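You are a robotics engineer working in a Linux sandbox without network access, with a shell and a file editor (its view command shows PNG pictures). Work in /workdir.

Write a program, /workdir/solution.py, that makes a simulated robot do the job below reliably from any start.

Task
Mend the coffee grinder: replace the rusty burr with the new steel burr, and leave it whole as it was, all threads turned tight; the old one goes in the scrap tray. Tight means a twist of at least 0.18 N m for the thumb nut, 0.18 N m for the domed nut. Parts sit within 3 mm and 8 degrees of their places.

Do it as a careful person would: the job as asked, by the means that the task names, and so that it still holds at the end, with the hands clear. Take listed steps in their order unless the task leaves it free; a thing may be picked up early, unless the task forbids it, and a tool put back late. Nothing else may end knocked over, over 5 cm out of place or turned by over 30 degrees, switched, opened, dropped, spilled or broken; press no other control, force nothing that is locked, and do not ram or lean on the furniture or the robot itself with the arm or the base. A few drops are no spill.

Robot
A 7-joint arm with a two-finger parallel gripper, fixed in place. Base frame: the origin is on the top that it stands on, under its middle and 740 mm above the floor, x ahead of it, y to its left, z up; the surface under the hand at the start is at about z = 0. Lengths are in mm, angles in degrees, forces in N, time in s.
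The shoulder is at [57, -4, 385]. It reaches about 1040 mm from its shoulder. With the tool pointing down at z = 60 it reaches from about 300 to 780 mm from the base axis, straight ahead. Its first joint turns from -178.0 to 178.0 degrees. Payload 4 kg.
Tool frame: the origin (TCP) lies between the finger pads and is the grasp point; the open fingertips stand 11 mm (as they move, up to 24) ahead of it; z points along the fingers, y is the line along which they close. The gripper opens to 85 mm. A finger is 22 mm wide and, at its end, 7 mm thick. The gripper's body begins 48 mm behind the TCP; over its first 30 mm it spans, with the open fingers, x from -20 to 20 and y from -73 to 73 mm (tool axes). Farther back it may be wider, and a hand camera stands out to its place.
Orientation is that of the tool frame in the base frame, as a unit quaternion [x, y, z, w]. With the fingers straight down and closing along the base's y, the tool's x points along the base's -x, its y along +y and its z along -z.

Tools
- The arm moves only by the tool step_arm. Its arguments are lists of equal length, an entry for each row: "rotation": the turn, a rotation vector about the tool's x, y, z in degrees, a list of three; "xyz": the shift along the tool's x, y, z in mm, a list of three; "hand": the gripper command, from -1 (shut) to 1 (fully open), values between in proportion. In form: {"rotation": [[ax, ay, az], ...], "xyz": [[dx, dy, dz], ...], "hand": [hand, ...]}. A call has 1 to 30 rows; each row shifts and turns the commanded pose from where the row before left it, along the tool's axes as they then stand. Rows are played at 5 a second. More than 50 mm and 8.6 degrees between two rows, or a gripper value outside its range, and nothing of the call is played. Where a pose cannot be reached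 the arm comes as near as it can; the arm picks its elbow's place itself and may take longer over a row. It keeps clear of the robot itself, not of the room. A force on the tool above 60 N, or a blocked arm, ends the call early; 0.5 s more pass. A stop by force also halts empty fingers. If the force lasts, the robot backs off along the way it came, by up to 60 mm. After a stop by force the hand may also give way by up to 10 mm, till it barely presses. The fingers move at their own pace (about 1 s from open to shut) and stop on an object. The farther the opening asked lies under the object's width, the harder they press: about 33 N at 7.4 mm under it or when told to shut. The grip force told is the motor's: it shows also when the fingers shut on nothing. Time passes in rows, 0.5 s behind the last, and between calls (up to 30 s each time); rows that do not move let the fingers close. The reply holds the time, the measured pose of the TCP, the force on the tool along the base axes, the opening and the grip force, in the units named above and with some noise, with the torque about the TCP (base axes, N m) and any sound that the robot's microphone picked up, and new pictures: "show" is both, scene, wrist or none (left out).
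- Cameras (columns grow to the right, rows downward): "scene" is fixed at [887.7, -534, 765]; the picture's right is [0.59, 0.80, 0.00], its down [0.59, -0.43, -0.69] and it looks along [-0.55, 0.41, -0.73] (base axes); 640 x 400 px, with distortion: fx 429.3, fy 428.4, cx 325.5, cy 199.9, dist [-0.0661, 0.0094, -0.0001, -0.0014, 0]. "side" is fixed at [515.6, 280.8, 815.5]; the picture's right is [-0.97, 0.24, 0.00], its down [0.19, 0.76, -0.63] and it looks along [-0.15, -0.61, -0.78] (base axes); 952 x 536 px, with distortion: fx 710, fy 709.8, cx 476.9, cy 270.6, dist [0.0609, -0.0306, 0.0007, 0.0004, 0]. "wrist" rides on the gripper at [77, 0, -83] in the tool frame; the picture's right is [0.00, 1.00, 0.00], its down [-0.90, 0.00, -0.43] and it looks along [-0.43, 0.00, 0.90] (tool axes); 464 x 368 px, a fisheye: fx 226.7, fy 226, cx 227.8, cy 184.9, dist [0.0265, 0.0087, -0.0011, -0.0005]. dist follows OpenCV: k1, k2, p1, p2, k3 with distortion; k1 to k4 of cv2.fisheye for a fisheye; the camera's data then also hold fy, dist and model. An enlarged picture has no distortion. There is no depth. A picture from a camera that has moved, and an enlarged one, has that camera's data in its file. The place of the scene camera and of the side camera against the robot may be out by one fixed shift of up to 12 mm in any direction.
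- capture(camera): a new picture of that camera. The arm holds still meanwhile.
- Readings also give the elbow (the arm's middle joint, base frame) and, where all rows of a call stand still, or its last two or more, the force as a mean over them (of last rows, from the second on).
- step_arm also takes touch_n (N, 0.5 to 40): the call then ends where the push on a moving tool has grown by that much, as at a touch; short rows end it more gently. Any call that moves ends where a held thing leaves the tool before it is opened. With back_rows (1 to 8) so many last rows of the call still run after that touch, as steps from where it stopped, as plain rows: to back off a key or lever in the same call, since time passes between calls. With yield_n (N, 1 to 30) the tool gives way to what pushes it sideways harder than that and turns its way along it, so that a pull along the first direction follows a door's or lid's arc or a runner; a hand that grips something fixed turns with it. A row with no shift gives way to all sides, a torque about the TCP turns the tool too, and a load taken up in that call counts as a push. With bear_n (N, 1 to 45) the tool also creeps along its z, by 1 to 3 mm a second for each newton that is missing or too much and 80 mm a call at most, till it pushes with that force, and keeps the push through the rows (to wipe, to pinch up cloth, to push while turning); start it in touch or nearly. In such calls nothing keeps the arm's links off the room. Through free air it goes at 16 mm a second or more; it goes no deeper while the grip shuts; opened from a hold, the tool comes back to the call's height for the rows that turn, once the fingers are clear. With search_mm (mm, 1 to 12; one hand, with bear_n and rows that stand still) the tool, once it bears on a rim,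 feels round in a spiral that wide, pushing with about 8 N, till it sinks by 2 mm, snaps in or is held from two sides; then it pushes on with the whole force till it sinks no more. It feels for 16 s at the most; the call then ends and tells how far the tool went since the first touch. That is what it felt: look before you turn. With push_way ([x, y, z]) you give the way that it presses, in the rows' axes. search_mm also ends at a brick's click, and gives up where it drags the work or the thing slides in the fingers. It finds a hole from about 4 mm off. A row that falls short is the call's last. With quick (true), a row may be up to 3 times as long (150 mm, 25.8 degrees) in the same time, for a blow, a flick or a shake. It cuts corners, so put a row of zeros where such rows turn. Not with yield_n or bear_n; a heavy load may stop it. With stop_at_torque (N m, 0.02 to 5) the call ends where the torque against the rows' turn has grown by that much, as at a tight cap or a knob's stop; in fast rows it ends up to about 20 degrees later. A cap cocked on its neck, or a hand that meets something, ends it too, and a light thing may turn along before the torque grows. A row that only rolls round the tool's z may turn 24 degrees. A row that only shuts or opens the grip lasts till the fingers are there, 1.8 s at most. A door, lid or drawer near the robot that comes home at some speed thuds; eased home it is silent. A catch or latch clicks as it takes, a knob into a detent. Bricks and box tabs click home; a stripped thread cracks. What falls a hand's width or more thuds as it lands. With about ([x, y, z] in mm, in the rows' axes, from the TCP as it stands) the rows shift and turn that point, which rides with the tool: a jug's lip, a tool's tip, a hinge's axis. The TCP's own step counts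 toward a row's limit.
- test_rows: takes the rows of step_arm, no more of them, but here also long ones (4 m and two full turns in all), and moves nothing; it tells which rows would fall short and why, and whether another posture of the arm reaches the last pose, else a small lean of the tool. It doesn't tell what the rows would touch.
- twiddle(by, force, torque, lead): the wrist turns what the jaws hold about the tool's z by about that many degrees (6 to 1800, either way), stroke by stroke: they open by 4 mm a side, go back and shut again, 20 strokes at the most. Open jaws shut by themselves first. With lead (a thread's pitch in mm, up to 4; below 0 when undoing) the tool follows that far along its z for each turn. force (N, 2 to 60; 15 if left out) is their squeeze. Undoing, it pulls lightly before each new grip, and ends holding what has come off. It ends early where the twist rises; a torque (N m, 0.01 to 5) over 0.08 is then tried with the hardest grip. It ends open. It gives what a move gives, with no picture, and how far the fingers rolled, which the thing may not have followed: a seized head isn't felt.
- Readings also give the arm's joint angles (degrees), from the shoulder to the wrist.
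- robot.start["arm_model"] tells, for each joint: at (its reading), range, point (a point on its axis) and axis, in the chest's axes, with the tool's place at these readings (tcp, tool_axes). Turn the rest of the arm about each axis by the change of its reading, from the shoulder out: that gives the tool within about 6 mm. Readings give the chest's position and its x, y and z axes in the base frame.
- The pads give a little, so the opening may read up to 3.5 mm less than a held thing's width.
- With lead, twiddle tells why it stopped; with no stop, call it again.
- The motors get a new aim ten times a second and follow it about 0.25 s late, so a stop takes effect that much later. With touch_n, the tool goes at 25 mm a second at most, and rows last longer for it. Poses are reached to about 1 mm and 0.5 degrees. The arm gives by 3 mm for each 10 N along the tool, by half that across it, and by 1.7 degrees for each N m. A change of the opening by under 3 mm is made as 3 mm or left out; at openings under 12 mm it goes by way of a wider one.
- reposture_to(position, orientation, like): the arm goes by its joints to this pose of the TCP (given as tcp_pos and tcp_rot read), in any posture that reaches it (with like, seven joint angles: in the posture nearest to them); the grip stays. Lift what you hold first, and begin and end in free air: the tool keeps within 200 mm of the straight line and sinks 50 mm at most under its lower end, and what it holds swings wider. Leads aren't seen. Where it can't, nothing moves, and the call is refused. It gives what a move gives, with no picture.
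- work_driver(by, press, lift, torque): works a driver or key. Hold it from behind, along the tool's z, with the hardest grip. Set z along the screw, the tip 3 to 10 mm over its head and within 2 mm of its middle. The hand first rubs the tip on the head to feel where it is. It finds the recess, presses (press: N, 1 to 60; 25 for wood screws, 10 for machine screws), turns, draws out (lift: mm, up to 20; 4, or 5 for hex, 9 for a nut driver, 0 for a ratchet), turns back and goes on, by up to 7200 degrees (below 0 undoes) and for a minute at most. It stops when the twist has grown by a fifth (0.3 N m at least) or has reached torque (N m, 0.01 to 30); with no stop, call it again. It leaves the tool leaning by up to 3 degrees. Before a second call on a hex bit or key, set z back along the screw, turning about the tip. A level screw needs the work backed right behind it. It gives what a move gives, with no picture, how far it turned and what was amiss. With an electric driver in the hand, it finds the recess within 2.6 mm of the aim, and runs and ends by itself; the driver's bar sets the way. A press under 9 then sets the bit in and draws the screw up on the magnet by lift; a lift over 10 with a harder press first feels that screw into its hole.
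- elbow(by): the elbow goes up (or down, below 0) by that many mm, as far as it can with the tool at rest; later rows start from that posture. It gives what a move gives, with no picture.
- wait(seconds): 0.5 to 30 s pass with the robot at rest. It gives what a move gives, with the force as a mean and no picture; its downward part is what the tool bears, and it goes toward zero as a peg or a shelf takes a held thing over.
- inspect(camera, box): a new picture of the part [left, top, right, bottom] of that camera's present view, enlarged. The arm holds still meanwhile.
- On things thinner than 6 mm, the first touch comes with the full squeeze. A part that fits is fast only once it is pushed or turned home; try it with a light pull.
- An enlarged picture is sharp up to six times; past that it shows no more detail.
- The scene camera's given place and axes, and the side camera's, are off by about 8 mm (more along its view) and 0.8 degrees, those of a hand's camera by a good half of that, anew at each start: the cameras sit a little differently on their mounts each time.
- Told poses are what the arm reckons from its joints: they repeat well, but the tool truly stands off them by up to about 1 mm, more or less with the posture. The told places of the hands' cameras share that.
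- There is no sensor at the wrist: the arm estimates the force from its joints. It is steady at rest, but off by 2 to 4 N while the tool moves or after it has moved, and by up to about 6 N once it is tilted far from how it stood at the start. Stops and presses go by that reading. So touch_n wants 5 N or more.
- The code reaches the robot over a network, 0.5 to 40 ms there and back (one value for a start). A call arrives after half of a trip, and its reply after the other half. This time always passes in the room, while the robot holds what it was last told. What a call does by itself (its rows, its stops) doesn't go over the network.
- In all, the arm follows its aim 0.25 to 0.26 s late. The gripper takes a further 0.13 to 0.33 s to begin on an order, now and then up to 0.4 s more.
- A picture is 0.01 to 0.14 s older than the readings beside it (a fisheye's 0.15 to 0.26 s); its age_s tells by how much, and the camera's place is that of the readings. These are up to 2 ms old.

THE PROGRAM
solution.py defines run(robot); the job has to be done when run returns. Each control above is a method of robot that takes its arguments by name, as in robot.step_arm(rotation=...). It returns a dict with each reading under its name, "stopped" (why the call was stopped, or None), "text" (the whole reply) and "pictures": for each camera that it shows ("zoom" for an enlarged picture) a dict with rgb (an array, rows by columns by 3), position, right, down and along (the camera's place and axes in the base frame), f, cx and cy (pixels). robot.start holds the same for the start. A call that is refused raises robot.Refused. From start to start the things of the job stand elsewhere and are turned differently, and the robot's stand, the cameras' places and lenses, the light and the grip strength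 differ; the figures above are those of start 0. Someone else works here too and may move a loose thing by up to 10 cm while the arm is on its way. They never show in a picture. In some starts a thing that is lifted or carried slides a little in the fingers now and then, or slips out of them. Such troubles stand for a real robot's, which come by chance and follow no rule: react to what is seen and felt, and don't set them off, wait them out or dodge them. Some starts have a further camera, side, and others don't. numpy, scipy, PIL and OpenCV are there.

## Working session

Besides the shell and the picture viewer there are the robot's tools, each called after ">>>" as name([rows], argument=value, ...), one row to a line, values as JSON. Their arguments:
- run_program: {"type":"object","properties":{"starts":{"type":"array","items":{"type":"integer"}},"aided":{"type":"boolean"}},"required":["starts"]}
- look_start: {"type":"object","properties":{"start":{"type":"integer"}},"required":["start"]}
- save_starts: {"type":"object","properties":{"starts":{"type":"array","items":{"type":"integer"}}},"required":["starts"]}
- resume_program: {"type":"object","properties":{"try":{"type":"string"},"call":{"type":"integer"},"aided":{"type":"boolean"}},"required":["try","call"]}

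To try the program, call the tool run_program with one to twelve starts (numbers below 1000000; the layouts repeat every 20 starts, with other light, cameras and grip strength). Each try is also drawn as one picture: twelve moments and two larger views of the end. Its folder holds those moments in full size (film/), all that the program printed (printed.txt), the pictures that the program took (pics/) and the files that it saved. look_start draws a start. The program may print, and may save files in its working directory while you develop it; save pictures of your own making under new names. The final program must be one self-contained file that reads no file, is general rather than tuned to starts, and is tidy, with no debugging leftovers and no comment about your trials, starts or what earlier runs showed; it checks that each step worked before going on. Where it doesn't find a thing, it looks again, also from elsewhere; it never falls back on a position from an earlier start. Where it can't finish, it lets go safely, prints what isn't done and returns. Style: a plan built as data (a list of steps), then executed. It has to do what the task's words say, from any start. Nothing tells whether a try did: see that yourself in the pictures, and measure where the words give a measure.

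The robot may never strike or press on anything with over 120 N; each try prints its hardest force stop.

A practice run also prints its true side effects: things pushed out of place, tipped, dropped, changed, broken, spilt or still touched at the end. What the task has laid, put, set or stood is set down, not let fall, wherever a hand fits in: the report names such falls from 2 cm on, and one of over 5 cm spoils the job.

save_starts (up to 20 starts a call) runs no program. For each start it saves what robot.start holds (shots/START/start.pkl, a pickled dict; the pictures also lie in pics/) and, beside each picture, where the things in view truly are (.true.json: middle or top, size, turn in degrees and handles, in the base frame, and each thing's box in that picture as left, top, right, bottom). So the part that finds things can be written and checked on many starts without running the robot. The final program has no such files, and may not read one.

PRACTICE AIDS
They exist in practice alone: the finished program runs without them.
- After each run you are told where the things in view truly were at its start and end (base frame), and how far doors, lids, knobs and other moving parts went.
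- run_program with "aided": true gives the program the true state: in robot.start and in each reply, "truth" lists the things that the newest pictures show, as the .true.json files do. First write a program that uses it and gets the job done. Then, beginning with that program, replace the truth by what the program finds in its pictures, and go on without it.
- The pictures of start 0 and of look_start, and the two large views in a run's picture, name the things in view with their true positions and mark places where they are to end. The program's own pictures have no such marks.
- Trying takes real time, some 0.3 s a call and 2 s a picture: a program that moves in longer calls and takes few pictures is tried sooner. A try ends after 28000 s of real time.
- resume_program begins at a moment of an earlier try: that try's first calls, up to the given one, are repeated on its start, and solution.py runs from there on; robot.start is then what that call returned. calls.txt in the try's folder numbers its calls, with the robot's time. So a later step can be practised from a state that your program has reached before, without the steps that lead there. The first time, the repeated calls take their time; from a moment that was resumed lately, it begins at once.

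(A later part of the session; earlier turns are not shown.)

```bash
cd /workdir && wc -l src/*.py && cat src/d_arm.py
```

```text
  143 src/a_geom.py
  205 src/b_view.py
  173 src/c_shapes.py
  168 src/d_arm.py
  100 src/e_things.py
  247 src/f_sight.py
  296 src/g_hand.py
  359 src/h_job.py
 1691 total
# ---------------------------------------------------------------- the arm

class Trouble(Exception):
    """Something did not go as it should; the step may be tried again."""


def fingertip(opening):
    """How far the fingertips stand ahead of the TCP."""
    return float(np.interp(opening, (26, 40, 60, 85), (23.7, 22.0, 18.6, 10.5)))


def gripper_boxes(opening):
    """The fingers and the palm, in the tool frame."""
    tip, half = fingertip(opening), opening / 2
    finger = [((-12, half - 0.5, tip - 38), (12, half + 8, tip + 0.3)),
              ((-14, half + 1, tip - 85), (14, half + 16, tip - 12)),
              ((-20, half + 3, -90), (20, half + 32, tip - 42)),
              ((-20, half + 3, -90), (20, 73, tip - 60))]
    mirrored = [((low[0], -high[1], low[2]), (high[0], -low[1], high[2])) for low, high in finger]
    return np.array(finger + mirrored + [((-20, -45, -90), (20, 45, -48)), ((-45, -45, -200), (45, 45, -76))], float)


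def hand_points(opening):
    """Points through all of the hand, its camera and the wrist, in the tool frame."""
    camera, wrist = ((40, -25, -110), (110, 25, -61)), ((-55, -55, -370), (55, 55, -200))
    return np.vstack([box_points(box, 14) for box in (*gripper_boxes(opening), camera)] + [box_points(wrist, 30)])


class Arm:
    """Moves the tool by poses in the base frame. The twist is the camera's bearing against the arm's own."""

    WRIST = 310.0
    NEAREST, FARTHEST = 255.0, 708.0

    def __init__(self, robot, after_call):
        self.robot, self.reading, self.hand = robot, robot.start, 1.0
        self.after_call = after_call
        self.aim, self.at_rest = self.pose, False
        self.shoulder = np.add(robot.start["chest position"], [*robot.start["arm_model"]["point"][0][:2], 0.0])

    @property
    def pose(self):
        return frame(self.reading["tcp_pos"], Rot.from_quat(self.reading["tcp_rot"]).as_rotvec(degrees=True))

    @property
    def opening(self):
        return self.reading["opening"]

    @property
    def torque(self):
        """The twist that resists a clockwise turn, as seen from above."""
        return self.reading["torque"][2]

    @property
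    def twist(self):
        last_joint = self.reading["joint angles"][6]
        return last_joint + wrap(self.twist_at(self.aim) - last_joint)

    def azimuth(self, pose):
        return bearing(pose[:3, 3] - self.shoulder)

    def twist_at(self, tool):
        return wrap(head_of(tool) - self.azimuth(tool))

    def reaches(self, tool, margin=0.0):
        """Whether the wrist is near enough to the shoulder, and clear of it and of the column under it."""
        span = backed(tool, self.WRIST)[:3, 3] - self.shoulder
        clear = np.linalg.norm([*span[:2], max(span[2], 0)]) > self.NEAREST + margin
        return clear and np.linalg.norm(span) < self.FARTHEST - margin

    def within_reach(self, tool):
        """The pose, leaned in or out as little as it takes to reach it."""
        axis = np.cross(heading(self.azimuth(tool)), UP)
        for lean in sorted(range(-30, 31, 2), key=abs):
            if self.reaches(turned(tool, lean * axis)):
                return turned(tool, lean * axis)
        raise Trouble("a place is out of the arm's reach")

    def call(self, name, **arguments):
        """Runs a control of the robot; gives why it stopped early, or None.

        The joints stick and slip about their aim, so the aim is drawn only half way toward each reading.
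        """
        try:
            self.reading, self.at_rest = getattr(self.robot, name)(**arguments), name == "wait"
        except self.robot.Refused as refusal:
            raise Trouble(f"the robot refused a move: {refusal}")
        miss = inv(self.aim) @ self.pose
        trust = 1.0 if self.reading["stopped"] or np.linalg.norm(miss[:3, 3]) > 2.5 else 0.0 if self.at_rest else 0.5
        self.aim = self.aim @ frame(trust * miss[:3, 3], trust * turn_of(miss))
        self.after_call()
        if name == "step_arm" and "out of reach" in self.reading["text"]:
            raise Trouble("the arm fell short of a pose")
        return self.reading["stopped"]

    def rows(self, steps, **options):
        """Plays steps, each a pose in the frame of the one before."""
        for first in range(0, len(steps), 30):
            batch = steps[first:first + 30]
            self.aim = reduce(np.matmul, batch, self.aim)
            stopped = self.call("step_arm", rotation=[turn_of(step).tolist() for step in batch],
                                xyz=[step[:3, 3].tolist() for step in batch], hand=[self.hand] * len(batch), **options)
            if stopped:
                return stopped
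        return None

    def move(self, target, twist=None, step=45.0, **options):
        """Goes to a pose along an arc about the shoulder, by the shortest roll unless a twist is given."""
        twist = self.twist + wrap(self.twist_at(target) - self.twist) if twist is None else twist
        start, end = (np.array([self.azimuth(pose), np.hypot(*(pose[:2, 3] - self.shoulder[:2])), pose[2, 3],
                                roll, *lean_of(pose)]) for pose, roll in ((self.aim, self.twist), (target, twist)))
        change = end - start
        change[0] = wrap(change[0])
        length = np.linalg.norm([np.radians(change[0]) * max(start[1], end[1]), *change[1:3]])
        turn = abs(change[0] + change[3]) + np.linalg.norm(change[4:])
        poses = []
        for share in np.linspace(0, 1, int(max(length / step, turn / 8.0)) + 2):
            azimuth, radius, z, roll, *lean = start + share * change
            poses.append(pointing(self.shoulder * LEVEL + radius * heading(azimuth) + z * UP, azimuth + roll, lean))
        return self.rows([inv(a) @ b for a, b in zip(poses, poses[1:])], **options)

    def go(self, target, twist=None, step=45.0):
        """A move through free air."""
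        stopped = self.move(target, twist, step)
        if stopped:
            raise Trouble(stopped)

    def tidy_posture(self):
        """In free air: raises an elbow that has sunk, and turns a flipped wrist back by way of a straight one."""
        if abs(self.reading["joint angles"][2]) > 60:
            self.call("elbow", by=200)
        joints, pose = self.reading["joint angles"], self.aim
        if joints[5] < 0 and abs(joints[4]) > 100:
            wrist = backed(pose, self.WRIST)[:3, 3]
            straight = turned(pose, 0.8 * swing(pose[:3, 2], wrist - self.reading["elbow"]), wrist)
            for target in (straight, pose):
                self.aim = target
                self.call("reposture_to", position=target[:3, 3].tolist(),
                          orientation=Rot.from_matrix(target[:3, :3]).as_quat().tolist(),
                          like=[*joints[:4], wrap(joints[4] + 180), -joints[5], wrap(joints[6] + 180)])

    def settle(self, target, tolerance=0.35):
        """Takes out what a move has left over, unless something is in the way."""
        for _ in range(5):
            there = apart(self.pose, target) < tolerance and abs(self.pose[2, 3] - target[2, 3]) < 1.0
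            if there or np.linalg.norm(self.reading["contact_force"]) > 15:
                return
            self.go(target)

    def rest(self):
        """Lets the arm come to a stand, as a picture is a little older than its readings."""
        if not self.at_rest:
            self.call("wait", seconds=0.5)

    def grip(self, opening):
        self.hand = float(np.clip(opening / 42.5 - 1, -1, 1))
        self.rows([np.eye(4)] * 2)

    def push(self, by):
        """Shifts the aim along the fingers; against something firm, each mm presses with about 3 N."""
        self.rows([frame((0, 0, by))])

    def roll(self, degrees, lead=0.0):
        """Rolls about the fingers, anticlockwise as seen from above, rising by `lead` for each turn."""
        count = int(np.ceil(abs(degrees) / 23.9))
        self.rows([frame((0, 0, -lead * degrees / 360 / count), (0, 0, -degrees / count)) for _ in range(count)])
```

```bash
cd /workdir && cat src/g_hand.py
```

```text
# ---------------------------------------------------------------- taking, carrying and setting down

READY = 38.0            # the opening with which the fingers go round a part
SQUEEZE = 4.0           # a part is carried with the opening set this far under its width
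STAND_OFF = 45.0        # the fingers come and go along their own line over this length
MOST_TWIST = 165.0
TOPPLE = 20.0           # a part that is let go farther than this from its proper rest may fall over
HAND = hand_points(READY)


def most_lean(tool):
    """How far the hand may lean close over the board: farther with its camera on the upper side."""
    return 68.0 if tool[2, 0] > 0.3 else 31.0


def standing(part, hold, effort=1.0):
    """The turn nearest to its proper rest in which a part can be set down, with that share of the greatest lean."""
    tool = frame(turn=part.rests[0]) @ inv(hold)
    lean = lean_of(tool)
    return turn_of(turned(tool, -unit(lean) * max(np.linalg.norm(lean) - effort * most_lean(tool), 0)) @ hold)


class Handler:
    """Takes, carries and sets down the parts, with a look before each contact."""

    def __init__(self, robot):
        self.arm = Arm(robot, self.check_hold)
        self.things = make_things()
        self.sight = Sight(self.arm, self.things)
        self.grinder, self.tray = self.things["grinder"], self.things["scrap tray"]

    @property
    def held(self):
        return next((part for part in self.sight.parts if part.hold is not None), None)

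    def grips_something(self, part):
        return self.arm.opening > part.width - SQUEEZE + 1.3

    def check_hold(self):
        part = self.held
        if part and not self.grips_something(part):
            now = self.arm.pose @ part.hold
            part.pose = shifted(now, (part.pose - now)[:3, 3] / 2)
            part.hold, part.lost = None, True
            raise Trouble(f"the {part.name} slipped out of the fingers")

    def clear_height(self, tool):
        """The TCP height at which the hand and its load pass over everything."""
        lowest = apply(tool, HAND)[:, 2].min()
        if self.held is not None:
            lowest = min(lowest, self.held.points(tool @ self.held.hold)[:, 2].min())
        tops = [apply(pose, box_points(box))[:, 2].max() for pose, box in self.sight.solids(self.held)]
        return max([170.0, *tops]) + 12 + tool[2, 3] - lowest

    def over(self, tool, height=0.0):
        return shifted(tool, (max(self.clear_height(tool), height, tool[2, 3]) - tool[2, 3]) * UP)

    def rise(self):
        if self.arm.pose[2, 3] < self.clear_height(self.arm.pose) - 3:
            self.arm.go(self.arm.within_reach(self.over(self.arm.aim)), step=25)

    def travel(self, tool, height=0.0):
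        """Goes up, and across to high above this pose."""
        self.rise()
        target = self.arm.within_reach(self.over(tool, height))
        self.arm.go(target, self.arm.twist_at(target), step=45 if self.held is None else 25)
        self.arm.tidy_posture()

    def look_down_on(self, place, height=290.0, twist=0.0, back=40.0):
        """Brings the camera over a place, or as near as the arm gets; the tool stands this far back from it."""
        head = self.arm.azimuth(frame(place)) + twist
        out = (place - back * heading(head) - self.arm.shoulder) * LEVEL
        spot = self.arm.shoulder * LEVEL + unit(out) * np.clip(np.linalg.norm(out), 190, 800)
        self.travel(pointing(spot, head), height)

    def find(self, thing):
        """Looks for a thing where it was last seen, then from several places over the board."""
        last = (self.grinder if thing.pose is None else thing).pose[:3, 3].copy()
        ways = [self.arm.azimuth(self.grinder.pose) + turn for turn in (180, 90, -90, 0)]
        for place in [last] + [self.grinder.pose[:3, 3] + 150 * heading(way) for way in ways]:
            self.look_down_on(place)
            if thing is self.grinder:
                if self.sight.scan_grinder(place * LEVEL + last[2] * UP):
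                    return
            elif any(self.make_out(thing, spot) for spot in self.sight.scan(thing, place)[:2]):
                return
        raise Trouble(f"the {thing.name} is nowhere to be seen")

    def make_out(self, thing, spot):
        """Looks at a spot from three sides, to tell whether the thing lies there, and how."""
        views = []
        for twist in (-100, 100, 0):
            self.look_down_on(spot, 0, twist, 0)
            views.append(self.sight.close_up(thing, spot))
        pose, share = self.sight.examine(thing, spot, views)
        if share < (FAIR_FIT if thing.is_round else GOOD_FIT):
            return False
        reverse = thing.symmetry == 180 and thing.pose is not None and pose[:3, 0] @ thing.pose[:3, 0] < 0
        thing.pose, thing.lost = pose @ frame(turn=180 * UP * reverse), False
        return True

    def crowding(self, tool, solids, least):
        """A cost for how near the hand comes to these solids, and its body to the board, on its way to this pose."""
        way = [tool] + [shifted(backed(tool, STAND_OFF), up * UP) for up in (0, 50, 100)]
        room = min(gap_to(np.vstack([apply(pose, HAND) for pose in way]), solids).min(),
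                   apply(tool, HAND[HAND[:, 2] < -20])[:, 2].min() - FELT_Z)
        return max(least + 15 - room, 0) ** 2 / 1.5 if room > least else np.inf

    def grips(self, part):
        """The tool poses round a part, in its frame, with the hand not too flat and the fingertips off the ground."""
        ground, tips = part.points()[:, 2].min(), box_points(((-11, -19, 23.7), (11, 19, 23.7)))
        spins = [(spin, None) for spin in range(0, 360, 15 if part.is_round else 180)]
        for spin, point in spins + list(part.spare_grips):
            most = 0 if part.mounted else 168 if part.is_round or point is not None else 28
            for pitch in range(-most, most + 1, 4):
                tool = part.pose @ part.grip(spin, pitch, point)
                if angle_between(tool[:3, 2], -UP) < most_lean(tool) and abs(tool[2, 1]) < 0.35:
                    tool = shifted(tool, max(ground + 1.5 - apply(tool, tips)[:, 2].min(), 0) * UP)
                    for aside in (0, -5, 5):
                        grip = inv(part.pose) @ shifted(tool, aside * heading(head_of(tool)))
                        yield self.grip_cost(part, part.pose, grip) + 6 * abs(aside), grip

    def grip_cost(self, part, pose, grip):
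        """Best is a grip along the part's hole; failing that, one with which it can be stood up."""
        tool, hold = pose @ grip, inv(grip)
        twists = [self.arm.twist_at(tool)]
        if part.is_straight(hold):
            cost = 2 * angle_between(hold[:3, 2], -UP) + 20 * (part.symmetry == 360 and hold[0, 0] < 0)
            if not part.is_round:
                twists.append(self.arm.twist_at(self.grinder.pose @ part.seat @ grip))
        elif gap_to(part.hull, [(grip, box) for box in gripper_boxes(READY)]).min() < 0:
            return np.inf
        else:
            stood = frame(turn=standing(part, hold))
            fall = max(part.points(stood)[:, 2].min() - apply(stood @ grip, HAND)[:, 2].min(), 0)
            tilt = np.linalg.norm(part.askew(stood))
            cost = 100 + 4 * max(tilt - 6, 0) + 12 * fall + 0.5 * angle_between(tool[:3, 2], -UP)
        if np.abs(twists).max() > MOST_TWIST or not all(self.arm.reaches(backed(tool, by)) for by in (0, STAND_OFF)):
            return np.inf
        return cost + abs(twists[0]) / 20 + 100 * abs(tool[2, 1])

    def best_grip(self, part, *gone):
        """The tool pose, in the part's frame, with which the hand best gets by its neighbours; or None."""
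        others = self.sight.solids(part, *gone)
        return cheapest(self.grips(part),
                        lambda grip: 0 if part.mounted else self.crowding(part.pose @ grip, others, 1))

    def make_room(self, part):
        """Moves away a loose neighbour that keeps the hand from a part."""
        for other in self.sight.parts:
            if other is part or other.mounted or other.lost or apart(other.pose, part.pose) > 150:
                continue
            if self.best_grip(part, other) is not None and self.best_grip(other) is not None:
                self.pick(other)
                return self.park(other)
        part.lost = True
        raise Trouble(f"the hand can't get at the {part.name}")

    def close_on(self, part, grip):
        """Closes the fingers on a part; they centre it and square it to the pads."""
        self.arm.grip(part.width - SQUEEZE)
        if not self.grips_something(part) or self.arm.opening > part.width + 2.8:
            self.arm.grip(READY)
            part.mounted, part.lost = False, True
            raise Trouble(f"the fingers did not close on the {part.name}")
        miss = inv(self.arm.pose) @ part.pose @ grip
        part.hold, part.mounted = frame(miss[:3, 3] * [1, 0, 1], turn_of(miss) * [0, 1, 0]) @ inv(grip), False

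    def reach_down(self, tool):
        """The last stretch round a part, ready to stop at a touch."""
        if self.arm.move(tool, step=5, touch_n=9) and np.linalg.norm((self.arm.pose - tool)[:3, 3]) > 3:
            self.arm.go(backed(self.arm.aim, 30))
            raise Trouble("the fingers met something on their way down")

    def pick(self, part):
        """Takes a part that lies loose."""
        self.empty_hand()
        for _ in range(6):
            if part.lost:
                self.find(part)
            grip, planned, views = self.best_grip(part), part.pose, []
            if grip is None:
                self.make_room(part)
                continue
            self.travel(backed(part.pose @ grip, STAND_OFF))
            self.arm.grip(READY)
            part.lost = not self.sight.see(part, views)
            if part.lost or apart(part.pose, planned) > 12:
                continue
            self.arm.go(backed(part.pose @ grip, STAND_OFF))
            if not self.sight.see(part, views, reach=4):
                continue
            self.arm.go(backed(part.pose @ grip, 28))
            self.reach_down(part.pose @ grip)
            if self.sight.see(part, views, reach=4):
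                self.arm.settle(part.pose @ grip)
                self.close_on(part, grip)
            self.arm.go(backed(self.arm.aim, STAND_OFF), step=25)
            if self.held is part:
                return
        raise Trouble(f"the {part.name} could not be taken")

    def fetch(self, part):
        """Takes a loose part so that it hangs straight; one that has fallen over is first stood up, turn by turn."""
        for _ in range(6):
            if self.held is not part:
                self.pick(part)
            if part.is_straight(part.hold):
                return
            self.park(part)
        raise Trouble(f"the {part.name} could not be stood up")

    def free_place(self, part, effort=1.0):
        """The best pose on bare felt for a part, clear of all else and of the places kept for others; or None."""
        hold = inv(part.grip()) if part.hold is None else part.hold
        kept = [other for other in self.sight.parts if other is not part and other.place is not None]
        others = self.sight.solids(part) + [solid for other in kept for solid in other.solids(other.place)]
        spots = level_grid(self.grinder.pose[:3, 3] * LEVEL, 260, 10 if part.is_straight(hold) else 20).reshape(-1, 3)
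        now, room, options = part.pose @ inv(hold), gap_to(self.sight.ground + 12 * UP, others), []
        inland = distance_transform_edt(binary_fill_holes(self.sight.bare), CELL)[self.sight.cells(spots)]
        may_roll_off = 3 * np.maximum(80 - inland, 0) * part.is_round
        for yaw in bearing(self.grinder.pose[:3, 0]) + np.arange(0, 360, 15):
            rest = self.sight.resting(part, standing(part, hold, effort), yaw)
            tool, cells = rest @ inv(hold), self.sight.cells(self.footprint(part, rest) + spots[:, None])
            gaps = room[cells].min(axis=1)
            twists = wrap(head_of(tool) - bearing(tool[:3, 3] + spots - self.arm.shoulder))
            costs = (np.linalg.norm(((tool - now)[:3, 3] + spots) * LEVEL, axis=1) + may_roll_off
                     + 0.6 * np.abs(twists - self.arm.twist_at(now)) + 8 * np.maximum(28 - gaps, 0))
            free = (self.sight.bare[cells].mean(axis=1) > 0.98) & (gaps > 10) & (np.abs(twists) < 140)
            options += [(cost, shifted(rest, spot)) for cost, spot in zip(costs[free], spots[free])]

        def awkwardness(pose):
            if not self.arm.reaches(pose @ inv(hold), 12):
                return np.inf
            return self.crowding(pose @ inv(hold), others, 5 + 4 * effort) + self.retake_cost(part, pose, hold, others)

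        return cheapest(options, awkwardness)

    def retake_cost(self, part, pose, hold, others):
        """A cost for taking a part up again; one that will fall back needs room for the hand to lean the other way."""
        pads, left = backed(pose @ inv(hold), -PADS), part.askew(pose)
        if np.linalg.norm(left) > TOPPLE:
            axis = unit(pads[:3, 1] * LEVEL) * np.sign(pads[:3, 1] @ left)
            tool = backed(pointing(pads[:3, 3] + 25 * np.cross(UP, axis), bearing(pads[:3, 1]) + 90, -16 * axis), PADS)
            return min(self.crowding(tool, others, 1), 900) if self.arm.reaches(backed(tool, STAND_OFF), 10) else 900
        if part.is_round:
            return 0.0
        grips = [grip for grip in (part.grip(0), part.grip(180)) if self.grip_cost(part, pose, grip) < np.inf]
        return min((self.crowding(pose @ grip, others, 1) for grip in grips), default=np.inf)

    def footprint(self, part, pose):
        """Points on the board under a part and a margin round it."""
        under = np.unique(np.round((part.points(pose) - pose[:3, 3]) * LEVEL / 8), axis=0) * 8 + pose[:3, 3]
        return np.vstack([under + 10 * heading(way) for way in range(0, 360, 60)])

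    def park(self, part):
        """Sets the held part down on a free place of the board."""
        self.rise()
        for effort, twist in product((1.0, 0.8, 0.5, 0.0), (-120, 0, 120)):
            pose = self.free_place(part, effort)
            if pose is None:
                self.look_down_on(self.grinder.pose[:3, 3], 280, twist, 0)
            else:
                self.travel(backed(pose @ inv(part.hold), STAND_OFF))
            self.sight.map_felt()
            if pose is not None and self.sight.bare[self.sight.cells(self.footprint(part, pose))].mean() > 0.9:
                part.place = None
                return self.set_down(part, pose)
        raise Trouble(f"there is no free place for the {part.name}")

    def empty_hand(self):
        if self.held is not None:
            self.park(self.held)

    def set_down(self, part, pose):
        """Lowers the held part from high over this pose until it stands, lets go and looks how it lies."""
        straight = part.is_straight(part.hold)
        self.arm.go(self.arm.within_reach(backed(pose @ inv(part.hold), STAND_OFF)))
        self.sight.see_held(part)
        tool = self.arm.within_reach(pose @ inv(part.hold))
        self.arm.go(shifted(tool, 16 * UP), step=20)
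        if not self.arm.move(shifted(tool, -18 * UP), step=1.5, touch_n=6):
            raise Trouble(f"the {part.name} found nothing to stand on")
        self.let_go(part)
        part.pose = shifted(pose, (part.pose - pose)[:3, 3] * LEVEL)
        self.arm.go(backed(self.arm.aim, STAND_OFF), step=15)
        part.lost = not (straight and self.sight.see(part))
        if part.lost:
            self.find(part)

    def let_go(self, part):
        self.sight.follow()
        part.hold = None
        self.arm.grip(READY)
```

```bash
cd /workdir && cat src/h_job.py
```

```text
# ---------------------------------------------------------------- the steps

ATTEMPTS = 6
STROKE = 300.0
PITCH = 1.0
PRESS = 2.5             # mm of push on a nut, which keeps the loose grinder from turning along
FIRM_TWIST = 0.3        # N m, well over the 0.18 that is asked


class Job(Handler):
    def survey(self):
        """Finds the grinder, how the camera sits, and the loose things."""
        self.arm.grip(85)
        self.sight.calibrate()
        fixed = [View(picture) for picture in self.arm.robot.start["pictures"].values()]
        for spot in self.places_to_look(blue_spots(fixed)):
            self.look_down_on(spot)
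            if any(self.sight.scan_grinder(near) for near in blue_spots([self.sight.shoot()])[:1]):
                break
        else:
            raise Trouble("the grinder is nowhere to be seen")
        for twist in (0, 60, -60):
            self.look_down_on(self.grinder.pose[:3, 3], 220, twist, 0)
            if self.sight.see_grinder() and self.sight.calibrate(with_grinder=True):
                break
        else:
            raise Trouble("the hand's camera could not be calibrated")
        self.note_crank()
        self.find(self.tray)
        self.find(self.things["new burr"])
        self.keep_places()

    def places_to_look(self, likely):
        return likely + [self.arm.shoulder * LEVEL + 480 * heading(way) for way in (0, -45, 45, -90, 90, -135, 135)]

    def keep_places(self):
        """Maps the board from round the grinder, and keeps places on it for the long parts."""
        for twist, back in ((-100, -30), (0, 0), (100, -30)):
            self.look_down_on(self.grinder.pose[:3, 3], 280, twist, back)
            self.sight.map_felt()
        for part in self.sight.parts[::-1]:
            if not part.is_round:
                part.place = self.free_place(part)

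    def note_crank(self):
        """Notes which way the crank points, so that it goes back as it was."""
        crank = self.things["crank"]
        view = self.sight.shoot(apply(self.grinder.pose, box_points(upright_box(85, 150, 180))))
        seats = [turned(crank.seat, quarter * UP) for quarter in (0, 90, 180, 270)]
        shares = [refine([view], crank_arm_shape, self.grinder.pose @ seat, (1, 1, 1, 0, 0, 4), 6)[1] for seat in seats]
        crank.seat = seats[int(np.argmax(shares))]

    def locate_grinder(self):
        """Measures the grinder from where the hand is; if it has been moved away, finds it and tells so."""
        if self.sight.see_grinder():
            return True
        self.find(self.grinder)
        return False

    def reach_mounted(self, part, twist=None):
        """Brings the open fingers round a part on the grinder, and gives that grip; a nut is met at this twist."""
        for _ in range(4):
            self.sight.follow()
            grip = self.best_grip(part) if twist is None else self.grip_at(part, twist)
            if grip is None:
                break
            self.travel(part.pose @ grip)
            self.arm.grip(READY)
            if not self.locate_grinder():
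                continue
            self.arm.go(backed(part.pose @ grip, 32))
            if self.sight.see_grinder(reach=4):
                self.reach_down(part.pose @ grip)
                return grip
        raise Trouble(f"the {part.name} could not be reached")

    def grip_at(self, nut, twist):
        return nut.grip(self.arm.azimuth(nut.pose) + twist - bearing(nut.pose[:3, 0]))

    def round_nut(self, nut, twist, higher=0.0):
        """Rolls the open fingers back, measures how far a nut stands over its seat and centres them on it."""
        if abs(twist - self.arm.twist) > 3:
            self.arm.roll(twist - self.arm.twist)
        if not self.sight.see_grinder(reach=5):
            raise Trouble("the grinder has moved")
        offset = self.sight.see_mounted(nut)
        if offset is None:
            raise Trouble(f"the {nut.name} is not on its thread")
        nut.raised = offset[2, 3]
        self.sight.follow()
        self.arm.settle(backed(nut.pose @ self.grip_at(nut, twist), higher), 0.5)

    def grip_and_press(self):
        self.arm.grip(0)
        self.arm.push(PRESS)

    def release_press(self):
        self.arm.grip(READY)
        self.arm.push(-PRESS)

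    def unscrew(self, nut):
        """Turns a nut until it is past its thread, and ends with the open fingers round it."""
        self.reach_mounted(nut, -STROKE / 2)
        self.round_nut(nut, -STROKE / 2, 2.0)
        self.grip_and_press()
        self.arm.roll(45, PITCH)
        self.release_press()
        undone = max(nut.raised - 1.0, 0.0)
        for _ in range(16):
            self.round_nut(nut, -STROKE / 2)
            if undone > nut.thread + 0.2 and nut.raised > nut.thread - 2:
                return
            self.arm.grip(0)
            self.arm.roll(STROKE, PITCH)
            self.arm.grip(READY)
            undone += PITCH * STROKE / 360
        raise Trouble(f"the {nut.name} does not come loose")

    def lift_off(self, part):
        """Takes a part off the grinder."""
        if part.thread:
            self.unscrew(part)
            grip = self.grip_at(part, self.arm.twist)
        else:
            grip = self.reach_mounted(part)
            if self.sight.see_grinder(reach=3):
                self.arm.settle(part.pose @ grip)
        self.close_on(part, grip)
        free = part.entry - part.seat[2, 3] + 8
        if self.arm.move(shifted(self.arm.aim, free * UP), step=4, touch_n=12):
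            raise Trouble(f"the {part.name} sticks")

    def recover_fallen(self, part):
        """Finds a part that has slipped: back over its spindle or stud, or somewhere else."""
        if not part.lost:
            return
        self.look_at_seat(part)
        part.raised = part.thread
        offset = self.sight.see_mounted(part, least=0.33)
        if offset is None:
            self.find(part)
        else:
            part.mounted, part.lost, part.raised = True, False, offset[2, 3]

    def look_at_seat(self, part, twist=0.0):
        self.look_down_on((self.grinder.pose @ part.seat)[:3, 3], 0, twist, 0)
        return self.locate_grinder()

    def take_off(self, part):
        """Moves a part from the grinder to the board."""
        self.recover_fallen(part)
        if part.mounted:
            self.lift_off(part)
        if self.held is part:
            self.park(part)

    def scrap(self, part):
        """Moves a part from the grinder into the scrap tray."""
        self.recover_fallen(part)
        if part.mounted:
            self.lift_off(part)
        self.fetch(part)
        for _ in range(4):
            planned = self.tray.pose
            pose = self.place_in_tray(part)
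            self.travel(pose @ inv(part.hold))
            if not self.sight.see(self.tray):
                self.find(self.tray)
            elif apart(self.tray.pose, planned) < 6:
                self.set_down(part, pose)
                break
        if not self.in_tray(part):
            raise Trouble(f"the {part.name} is not in the tray")

    def place_in_tray(self, part):
        others, options = self.sight.solids(part, self.tray), []
        for x, y, yaw in product((-16, 0, 16), (-9, 0, 9), range(0, 360, 20)):
            pose = self.tray.pose @ frame((x, y, 4), yaw * UP)
            tool = pose @ inv(part.hold)
            lean = angle_between(tool[:3, 2], self.arm.within_reach(tool)[:3, 2])
            options.append((apart(pose, self.tray.pose) / 4 + 2 * lean + abs(self.arm.twist_at(tool)) / 15, pose))
        pose = cheapest(options, lambda pose: self.crowding(pose @ inv(part.hold), others, 4))
        if pose is None:
            raise Trouble("the hand can't get at the tray")
        return pose

    def in_tray(self, part):
        return part.hold is None and np.all(np.abs(apply(inv(self.tray.pose), part.pose[:3, 3])) < (42, 32, 25))

    def tool_over_seat(self, part, above, head):
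        """The tool pose that holds the part this far over its seat; a round part is turned to this bearing."""
        pose = self.grinder.pose @ part.seat @ frame(above * UP)
        tool = pose @ inv(part.hold)
        return turned(tool, (head - head_of(tool)) * UP * part.is_round, pose[:3, 3])

    def choose_head(self, part):
        azimuth = self.arm.azimuth(self.grinder.pose @ part.seat)
        for twist in sorted(range(-160, 161, 20), key=lambda twist: abs(twist - self.arm.twist)):
            if all(self.arm.reaches(self.tool_over_seat(part, above, azimuth + twist)) for above in (0, 100)):
                return azimuth + twist
        return azimuth

    def slide_on(self, part):
        """Lowers the held part over its spindle or stud, and lets go once it is down."""
        entry = part.entry - part.seat[2, 3]
        home = part.thread
        for _ in range(5):
            head = self.choose_head(part)
            if apart(self.arm.pose, self.tool_over_seat(part, 0, head)) > 8:
                self.travel(self.tool_over_seat(part, entry + 14, head))
                if not self.locate_grinder():
                    continue
            for above in (14, 7, 3):
                self.arm.go(self.tool_over_seat(part, entry + above, head), step=12)
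                if above > 3:
                    self.sight.see_held(part)
                    self.sight.see_grinder(reach=4)
            self.arm.settle(self.tool_over_seat(part, entry + 3, head), 0.3)
            self.arm.move(shifted(self.arm.aim, (home - entry - 7) * UP), step=1.5 if part.thread else 2.5, touch_n=6)
            self.sight.see_held(part)
            self.sight.follow()
            part.raised = (inv(self.grinder.pose @ part.seat) @ part.pose)[2, 3]
            if part.raised < home + 2.2:
                self.let_go(part)
                part.mounted = True
                return
            self.arm.go(shifted(self.arm.aim, (entry + 14 - part.raised) * UP), step=6)
        self.park(part)
        part.lost = True
        raise Trouble(f"the {part.name} does not go on")

    def put_on(self, part):
        """Puts a part on the grinder, tightens it if it is a nut, and checks that it sits right."""
        self.recover_fallen(part)
        if not part.mounted:
            self.fetch(part)
            self.slide_on(part)
        if part.thread:
            self.screw_tight(part)
        if not self.sits_right(part):
            self.lift_off(part)
            raise Trouble(f"the {part.name} did not sit right")

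    def sits_right(self, part):
        """Whether a part shows on its seat, from any of three sides."""
        part.raised = 0.0
        for twist in (0, 80, -80):
            offset = self.sight.see_mounted(part) if self.look_at_seat(part, twist) else None
            if offset is not None and np.linalg.norm(offset[:3, 3]) < 3.0 and abs(turn_of(offset)[2]) < 6:
                return True
        return False

    def screw_tight(self, nut):
        """Runs a nut down its thread, and turns the last of it in short steps until it is tight."""
        if apart(self.arm.pose, nut.pose) > 4 or self.arm.pose[2, 3] > nut.pose[2, 3] + nut.grip_z + 6:
            self.reach_mounted(nut, STROKE / 2)
        left, twists = np.inf, []
        for _ in range(16):
            self.round_nut(nut, STROKE / 2, 2.0)
            left = min(nut.raised, left - 0.6)
            free = np.clip((left - 1.1) / PITCH * 360, 0, STROKE)
            self.grip_and_press()
            self.arm.roll(-free, PITCH)
            twists.append(self.arm.torque)
            tight = self.turn_until_tight(STROKE - free, twists)
            self.release_press()
            if tight:
                return
        raise Trouble(f"the {nut.name} does not come tight")

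    def turn_until_tight(self, degrees, twists):
        """Whether the twist stays firm, or rises so that the nut's flats force the shut fingers apart.

        One reading of the twist is too noisy to tell; `twists` gathers them, and their median is the idle level.
        """
        narrowest = self.arm.opening
        for _ in range(int(degrees / 10)):
            self.arm.roll(-10, PITCH)
            twists.append(self.arm.torque)
            narrowest = min(narrowest, self.arm.opening)
            rise = np.array(twists[-3:]) - np.median(twists)
            if rise.mean() > FIRM_TWIST or (rise.max() > FIRM_TWIST and self.arm.opening > narrowest + 0.55):
                return True
        return False

    def check_scrapped(self, part):
        """A last look at the tray."""
        self.look_down_on(self.tray.pose[:3, 3], 0)
        if self.held is not part and not (self.sight.see(self.tray) and self.sight.see(part)):
            self.find(self.tray)
            self.find(part)
        if not self.in_tray(part):
            self.scrap(part)

    def check_seated(self, *parts):
        """A last look at parts that show on top of the grinder."""
        for part in parts:
            if not self.sits_right(part):
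                raise Trouble(f"the {part.name} does not sit right")

    def recover(self):
        """After a trouble: frees the fingers unless they carry something, and gets clear."""
        if self.held is None:
            self.arm.grip(READY)
        self.rise()

    def hands_clear(self):
        self.rise()
        self.arm.go(self.arm.within_reach(shifted(self.arm.aim, 60 * UP)))

    def attempt(self, action, *things):
        """Does a step, trying again after each trouble; tells whether it worked."""
        for attempt in range(ATTEMPTS):
            try:
                if attempt:
                    self.recover()
                action(self, *things)
                return True
            except Trouble as trouble:
                print(f"Trouble: {trouble}.")
        return False

    def give_up(self):
        """Sets down what the hand holds, and gets clear."""
        self.attempt(Job.empty_hand)
        self.attempt(Job.hands_clear)


# ---------------------------------------------------------------- the plan

PLAN = [
    (Job.survey,),
    (Job.take_off, "domed nut"),
    (Job.take_off, "crank"),
    (Job.take_off, "first thumb nut"),
    (Job.take_off, "second thumb nut"),
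    (Job.take_off, "bridge"),
    (Job.scrap, "rusty burr"),
    (Job.put_on, "new burr"),
    (Job.put_on, "bridge"),
    (Job.put_on, "first thumb nut"),
    (Job.put_on, "second thumb nut"),
    (Job.put_on, "crank"),
    (Job.put_on, "domed nut"),
    (Job.check_scrapped, "rusty burr"),
    (Job.check_seated, "first thumb nut", "second thumb nut", "crank", "domed nut"),
    (Job.hands_clear,),
]


def run(robot):
    job = Job(robot)
    for index, (action, *names) in enumerate(PLAN):
        if not job.attempt(action, *(job.things[name] for name in names)):
            job.give_up()
            left = [f"{step[0].__name__.replace('_', ' ')} {', '.join(step[1:])}".strip() for step in PLAN[index:]]
            print(f"Not done: {'; '.join(left)}.")
            return
    print("The grinder is mended.")
```

```bash
cd /workdir && cat src/a_geom.py src/e_things.py
```

```text
"""Mends the coffee grinder: takes it apart, swaps the rusty burr for the new one and screws it together again.

The job is the list PLAN at the end of this file. Things are found by fitting their outlines to the pictures of
the hand's camera. Each step checks its result and is tried again after a trouble, such as a part that has slipped.
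"""

from copy import copy
from dataclasses import dataclass
from functools import reduce
from itertools import chain, product
from typing import Callable

import cv2
import numpy as np
from scipy.ndimage import binary_fill_holes, distance_transform_edt, gaussian_filter1d, label
from scipy.spatial.transform import Rotation as Rot

# ---------------------------------------------------------------- geometry (mm, degrees)

UP = np.array([0.0, 0.0, 1.0])
LEVEL = np.array([1.0, 1.0, 0.0])


def wrap(angle):
    return (angle + 180.0) % 360.0 - 180.0


def unit(v):
    v = np.asarray(v, float)
    return v / np.maximum(np.linalg.norm(v, axis=-1, keepdims=True), 1e-9)


def heading(angle):
    return np.array([np.cos(np.radians(angle)), np.sin(np.radians(angle)), 0.0])


def bearing(v):
    return np.degrees(np.arctan2(v[..., 1], v[..., 0]))


def angle_between(a, b):
    return float(np.degrees(np.arccos(np.clip(unit(a) @ unit(b), -1.0, 1.0))))


def frame(shift=(0, 0, 0), turn=(0, 0, 0)):
    """A 4x4 pose from a shift and a rotation vector."""
    pose = np.eye(4)
    pose[:3, :3] = cv2.Rodrigues(np.radians(np.asarray(turn, float)))[0]
    pose[:3, 3] = shift
    return pose


def turn_of(pose):
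    return Rot.from_matrix(pose[:3, :3]).as_rotvec(degrees=True)


def inv(pose):
    return np.linalg.inv(pose)


def apply(pose, points):
    return np.asarray(points, float) @ pose[:3, :3].T + pose[:3, 3]


def shifted(pose, by):
    return frame(by) @ pose


def turned(pose, turn, about=None):
    """The pose turned by a base-frame rotation vector about a point (its own origin by default)."""
    about = pose[:3, 3] if about is None else np.asarray(about, float)
    return frame(about, turn) @ frame(-about) @ pose


def swing(a, b):
    """The rotation vector of the shortest turn that takes direction a to direction b."""
    return unit(np.cross(a, b)) * angle_between(a, b)


def tilt_of(pose):
    return angle_between(pose[:3, 2], UP)


def pointing(position, head, lean=(0, 0, 0)):
    """A tool pose with the fingers down and the camera toward the bearing `head`, then leaned."""
    return turned(frame(position, head * UP) @ frame(turn=(180, 0, 0)), lean)


def lean_of(tool):
    return swing(-UP, tool[:3, 2])


def head_of(tool):
    return bearing(turned(tool, -lean_of(tool))[:3, 0])


def backed(tool, by):
    return tool @ frame((0, 0, -by))


def apart(a, b):
    """The level distance between two poses."""
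    return float(np.linalg.norm((a - b)[:2, 3]))


def middle(points):
    return (points.min(axis=0) + points.max(axis=0)) / 2


def level_grid(centre, half, step):
    line = np.arange(-half, half + 0.1, step)
    return np.stack(np.meshgrid(line, line, [0.0]), axis=-1)[:, :, 0] + centre


def box_points(box, gap=1e9):
    """A lattice through a box (low corner, high corner); its corners alone by default."""
    axes = [np.linspace(low, high, int((high - low) / gap) + 2) for low, high in zip(*box)]
    return np.stack(np.meshgrid(*axes), axis=-1).reshape(-1, 3)


def box_distance(points, pose, box):
    local = apply(inv(pose), points)
    beyond = np.maximum(box[0] - local, local - box[1])
    return np.linalg.norm(np.maximum(beyond, 0), axis=-1) + np.minimum(beyond.max(axis=-1), 0)


def gap_to(points, solids):
    """Each point's distance from the nearest of these (pose, box) solids; below 0 inside."""
    return np.min([box_distance(points, pose, box) for pose, box in solids], axis=0)


def cheapest(options, surcharge):
    """Of (cost, choice) options, the choice that costs least with its surcharge; None if all are endless."""
    least, best = np.inf, None
    for cost, choice in sorted(options, key=lambda option: option[0]):
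        if cost >= least:
            break
        cost += surcharge(choice)
        if cost < least:
            least, best = cost, choice
    return best


# ---------------------------------------------------------------- the things of the job

FELT_Z = 9.0
PADS = 16.0             # the part of the pads that grips lies this far ahead of the TCP


@dataclass(eq=False)
class Thing:
    name: str
    shape: Callable
    boxes: list                     # what it fills, in its own frame
    hull: np.ndarray = None         # points of its surface; those of the boxes by default
    symmetry: int = 180             # the least turn that leaves it looking the same; 0 if it is round
    rests: tuple = ((0, 0, 0),)     # the turns in which it can lie on the board: the proper one, then by likelihood
    redness: tuple = (-1.0, 1.0)    # the range in which its colour lies
    pose: np.ndarray = None         # in the base frame, once it has been seen
    lost: bool = False              # it has fallen, and has not been seen since

    def __post_init__(self):
        if self.hull is None:
            self.hull = np.vstack([box_points(box, 8) for box in self.boxes])

    @property
    def is_round(self):
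        return self.symmetry == 0

    def solids(self, pose=None):
        if pose is None and (self.pose is None or self.lost):
            return []
        return [(self.pose if pose is None else pose, np.array(box, float)) for box in self.boxes]

    def points(self, pose=None):
        return apply(self.pose if pose is None else pose, self.hull)


@dataclass(eq=False)
class Part(Thing):
    seat: np.ndarray = None         # its place in the grinder's frame
    entry: float = 161.0            # height of the tip that it goes over, in the grinder's frame
    grip_z: float = 10.2            # the middle of the pads stands this far over its underside
    width: float = 22.0             # between the pads
    spare_grips: tuple = ()         # further (spin, point) by which it can be taken when it lies awkwardly
    thread: float = 0.0             # how far it is screwed down
    mounted: bool = True
    raised: float = 0.0             # how far it stands over its seat while it is mounted
    place: np.ndarray = None        # where it is to be set down on the board
    hold: np.ndarray = None         # its pose in the tool frame while it is held

    def grip(self, spin=0.0, pitch=0.0, point=None):
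        """The tool in the part's frame: spun about its z, and pitched about the middle of the pads."""
        point = self.grip_z * UP if point is None else point
        pads = frame(point + 11 * min(abs(np.sin(np.radians(pitch))), 0.5) * UP, spin * UP)
        return backed(pads @ frame(turn=(0, pitch, 0)) @ frame(turn=(180, 0, 0)), PADS)

    def askew(self, pose):
        """The turn that would bring it from this pose to its proper rest."""
        return swing(pose[:3, :3] @ frame(turn=self.rests[0])[2, :3], UP)

    def is_straight(self, hold):
        """Whether it can go on the grinder when it is held like this."""
        squarely = self.is_round or (abs(hold[1, 1]) > 0.7 and abs(hold[0, 3]) < 25)
        return squarely and angle_between(hold[:3, 2], -UP) < 31


def upright_box(radius, low, high, x=0.0):
    return (x - radius, -radius, low), (x + radius, radius, high)


def turned_hull(profile):
    return np.array([radius * heading(way) + z * UP for radius, z in profile for way in range(0, 360, 30)])


def make_things():
    nut = dict(symmetry=0, width=25.5, rests=((0, 0, 0), (0, 180, 0), (0, 90, 0), (0, 45, 0)))
    thumb_nut = dict(shape=thumb_nut_shape, boxes=[upright_box(13.2, 0, 15)], hull=turned_hull(THUMB_NUT),
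                     entry=137.0, thread=7.0, **nut)
    burr = dict(boxes=[upright_box(19.6, 0, 23), upright_box(11, 23, 42)], hull=turned_hull(BURR), symmetry=0,
                rests=((0, 0, 0), (0, 102, 0), (0, 26, 0)), seat=frame((0, 0, 69)), grip_z=34.0)
    things = [
        Thing("grinder", grinder_shape,
              [upright_box(64, FELT_Z, 17), upright_box(60, 17, 60), ((-9, -71, 25), (9, 71, 50)),
               ((-75, -64, 55), (75, 64, 69)), upright_box(5, 97, 161),
               *[((-x, -y, 68), (x, y, 97)) for x, y in ((53, 21), (49, 38), (38, 49), (21, 53))],
               upright_box(8, 68, 137, -STUD_X), upright_box(8, 68, 137, STUD_X)]),
        Thing("scrap tray", tray_shape, [((-55, -45, 0), (-48, 45, 24)), ((48, -45, 0), (55, 45, 24)),
                                         ((-55, -45, 0), (55, -38, 24)), ((-55, 38, 0), (55, 45, 24))]),
        Part("domed nut", domed_nut_shape, [upright_box(13.2, 0, 20)], turned_hull(DOMED_NUT),
             seat=frame((0, 0, 150)), thread=6.5, **nut),
        Part("crank", crank_shape, [HUB, ARM, upright_box(12, 25, 54, KNOB[0])], symmetry=360,
             rests=((0, 16, 0), (90, 0, 0), (-90, 0, 0), (0, -162, 0)), seat=frame((0, 0, 125), -90 * UP), grip_z=11.0,
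             spare_grips=(*product((90, 270), [-2 * UP]), *product((72, 90, 108, 252, 270, 288), [KNOB]))),
        Part("first thumb nut", seat=frame((STUD_X, 0, 125)), **thumb_nut),
        Part("second thumb nut", seat=frame((-STUD_X, 0, 125)), **thumb_nut),
        Part("bridge", bridge_shape, [((-76, -11, 0), (76, 11, 12))], seat=frame((0, 0, 113)), grip_z=9.7,
             spare_grips=tuple(product((0, 180), [np.array([x, 0, 9.7]) for x in (-50, 50)]))),
        Part("rusty burr", rusty_burr_shape, redness=(0.12, 1.0), **burr),
        Part("new burr", burr_shape, redness=(-1.0, 0.12), mounted=False, **burr)]
    return {thing.name: thing for thing in things}
```

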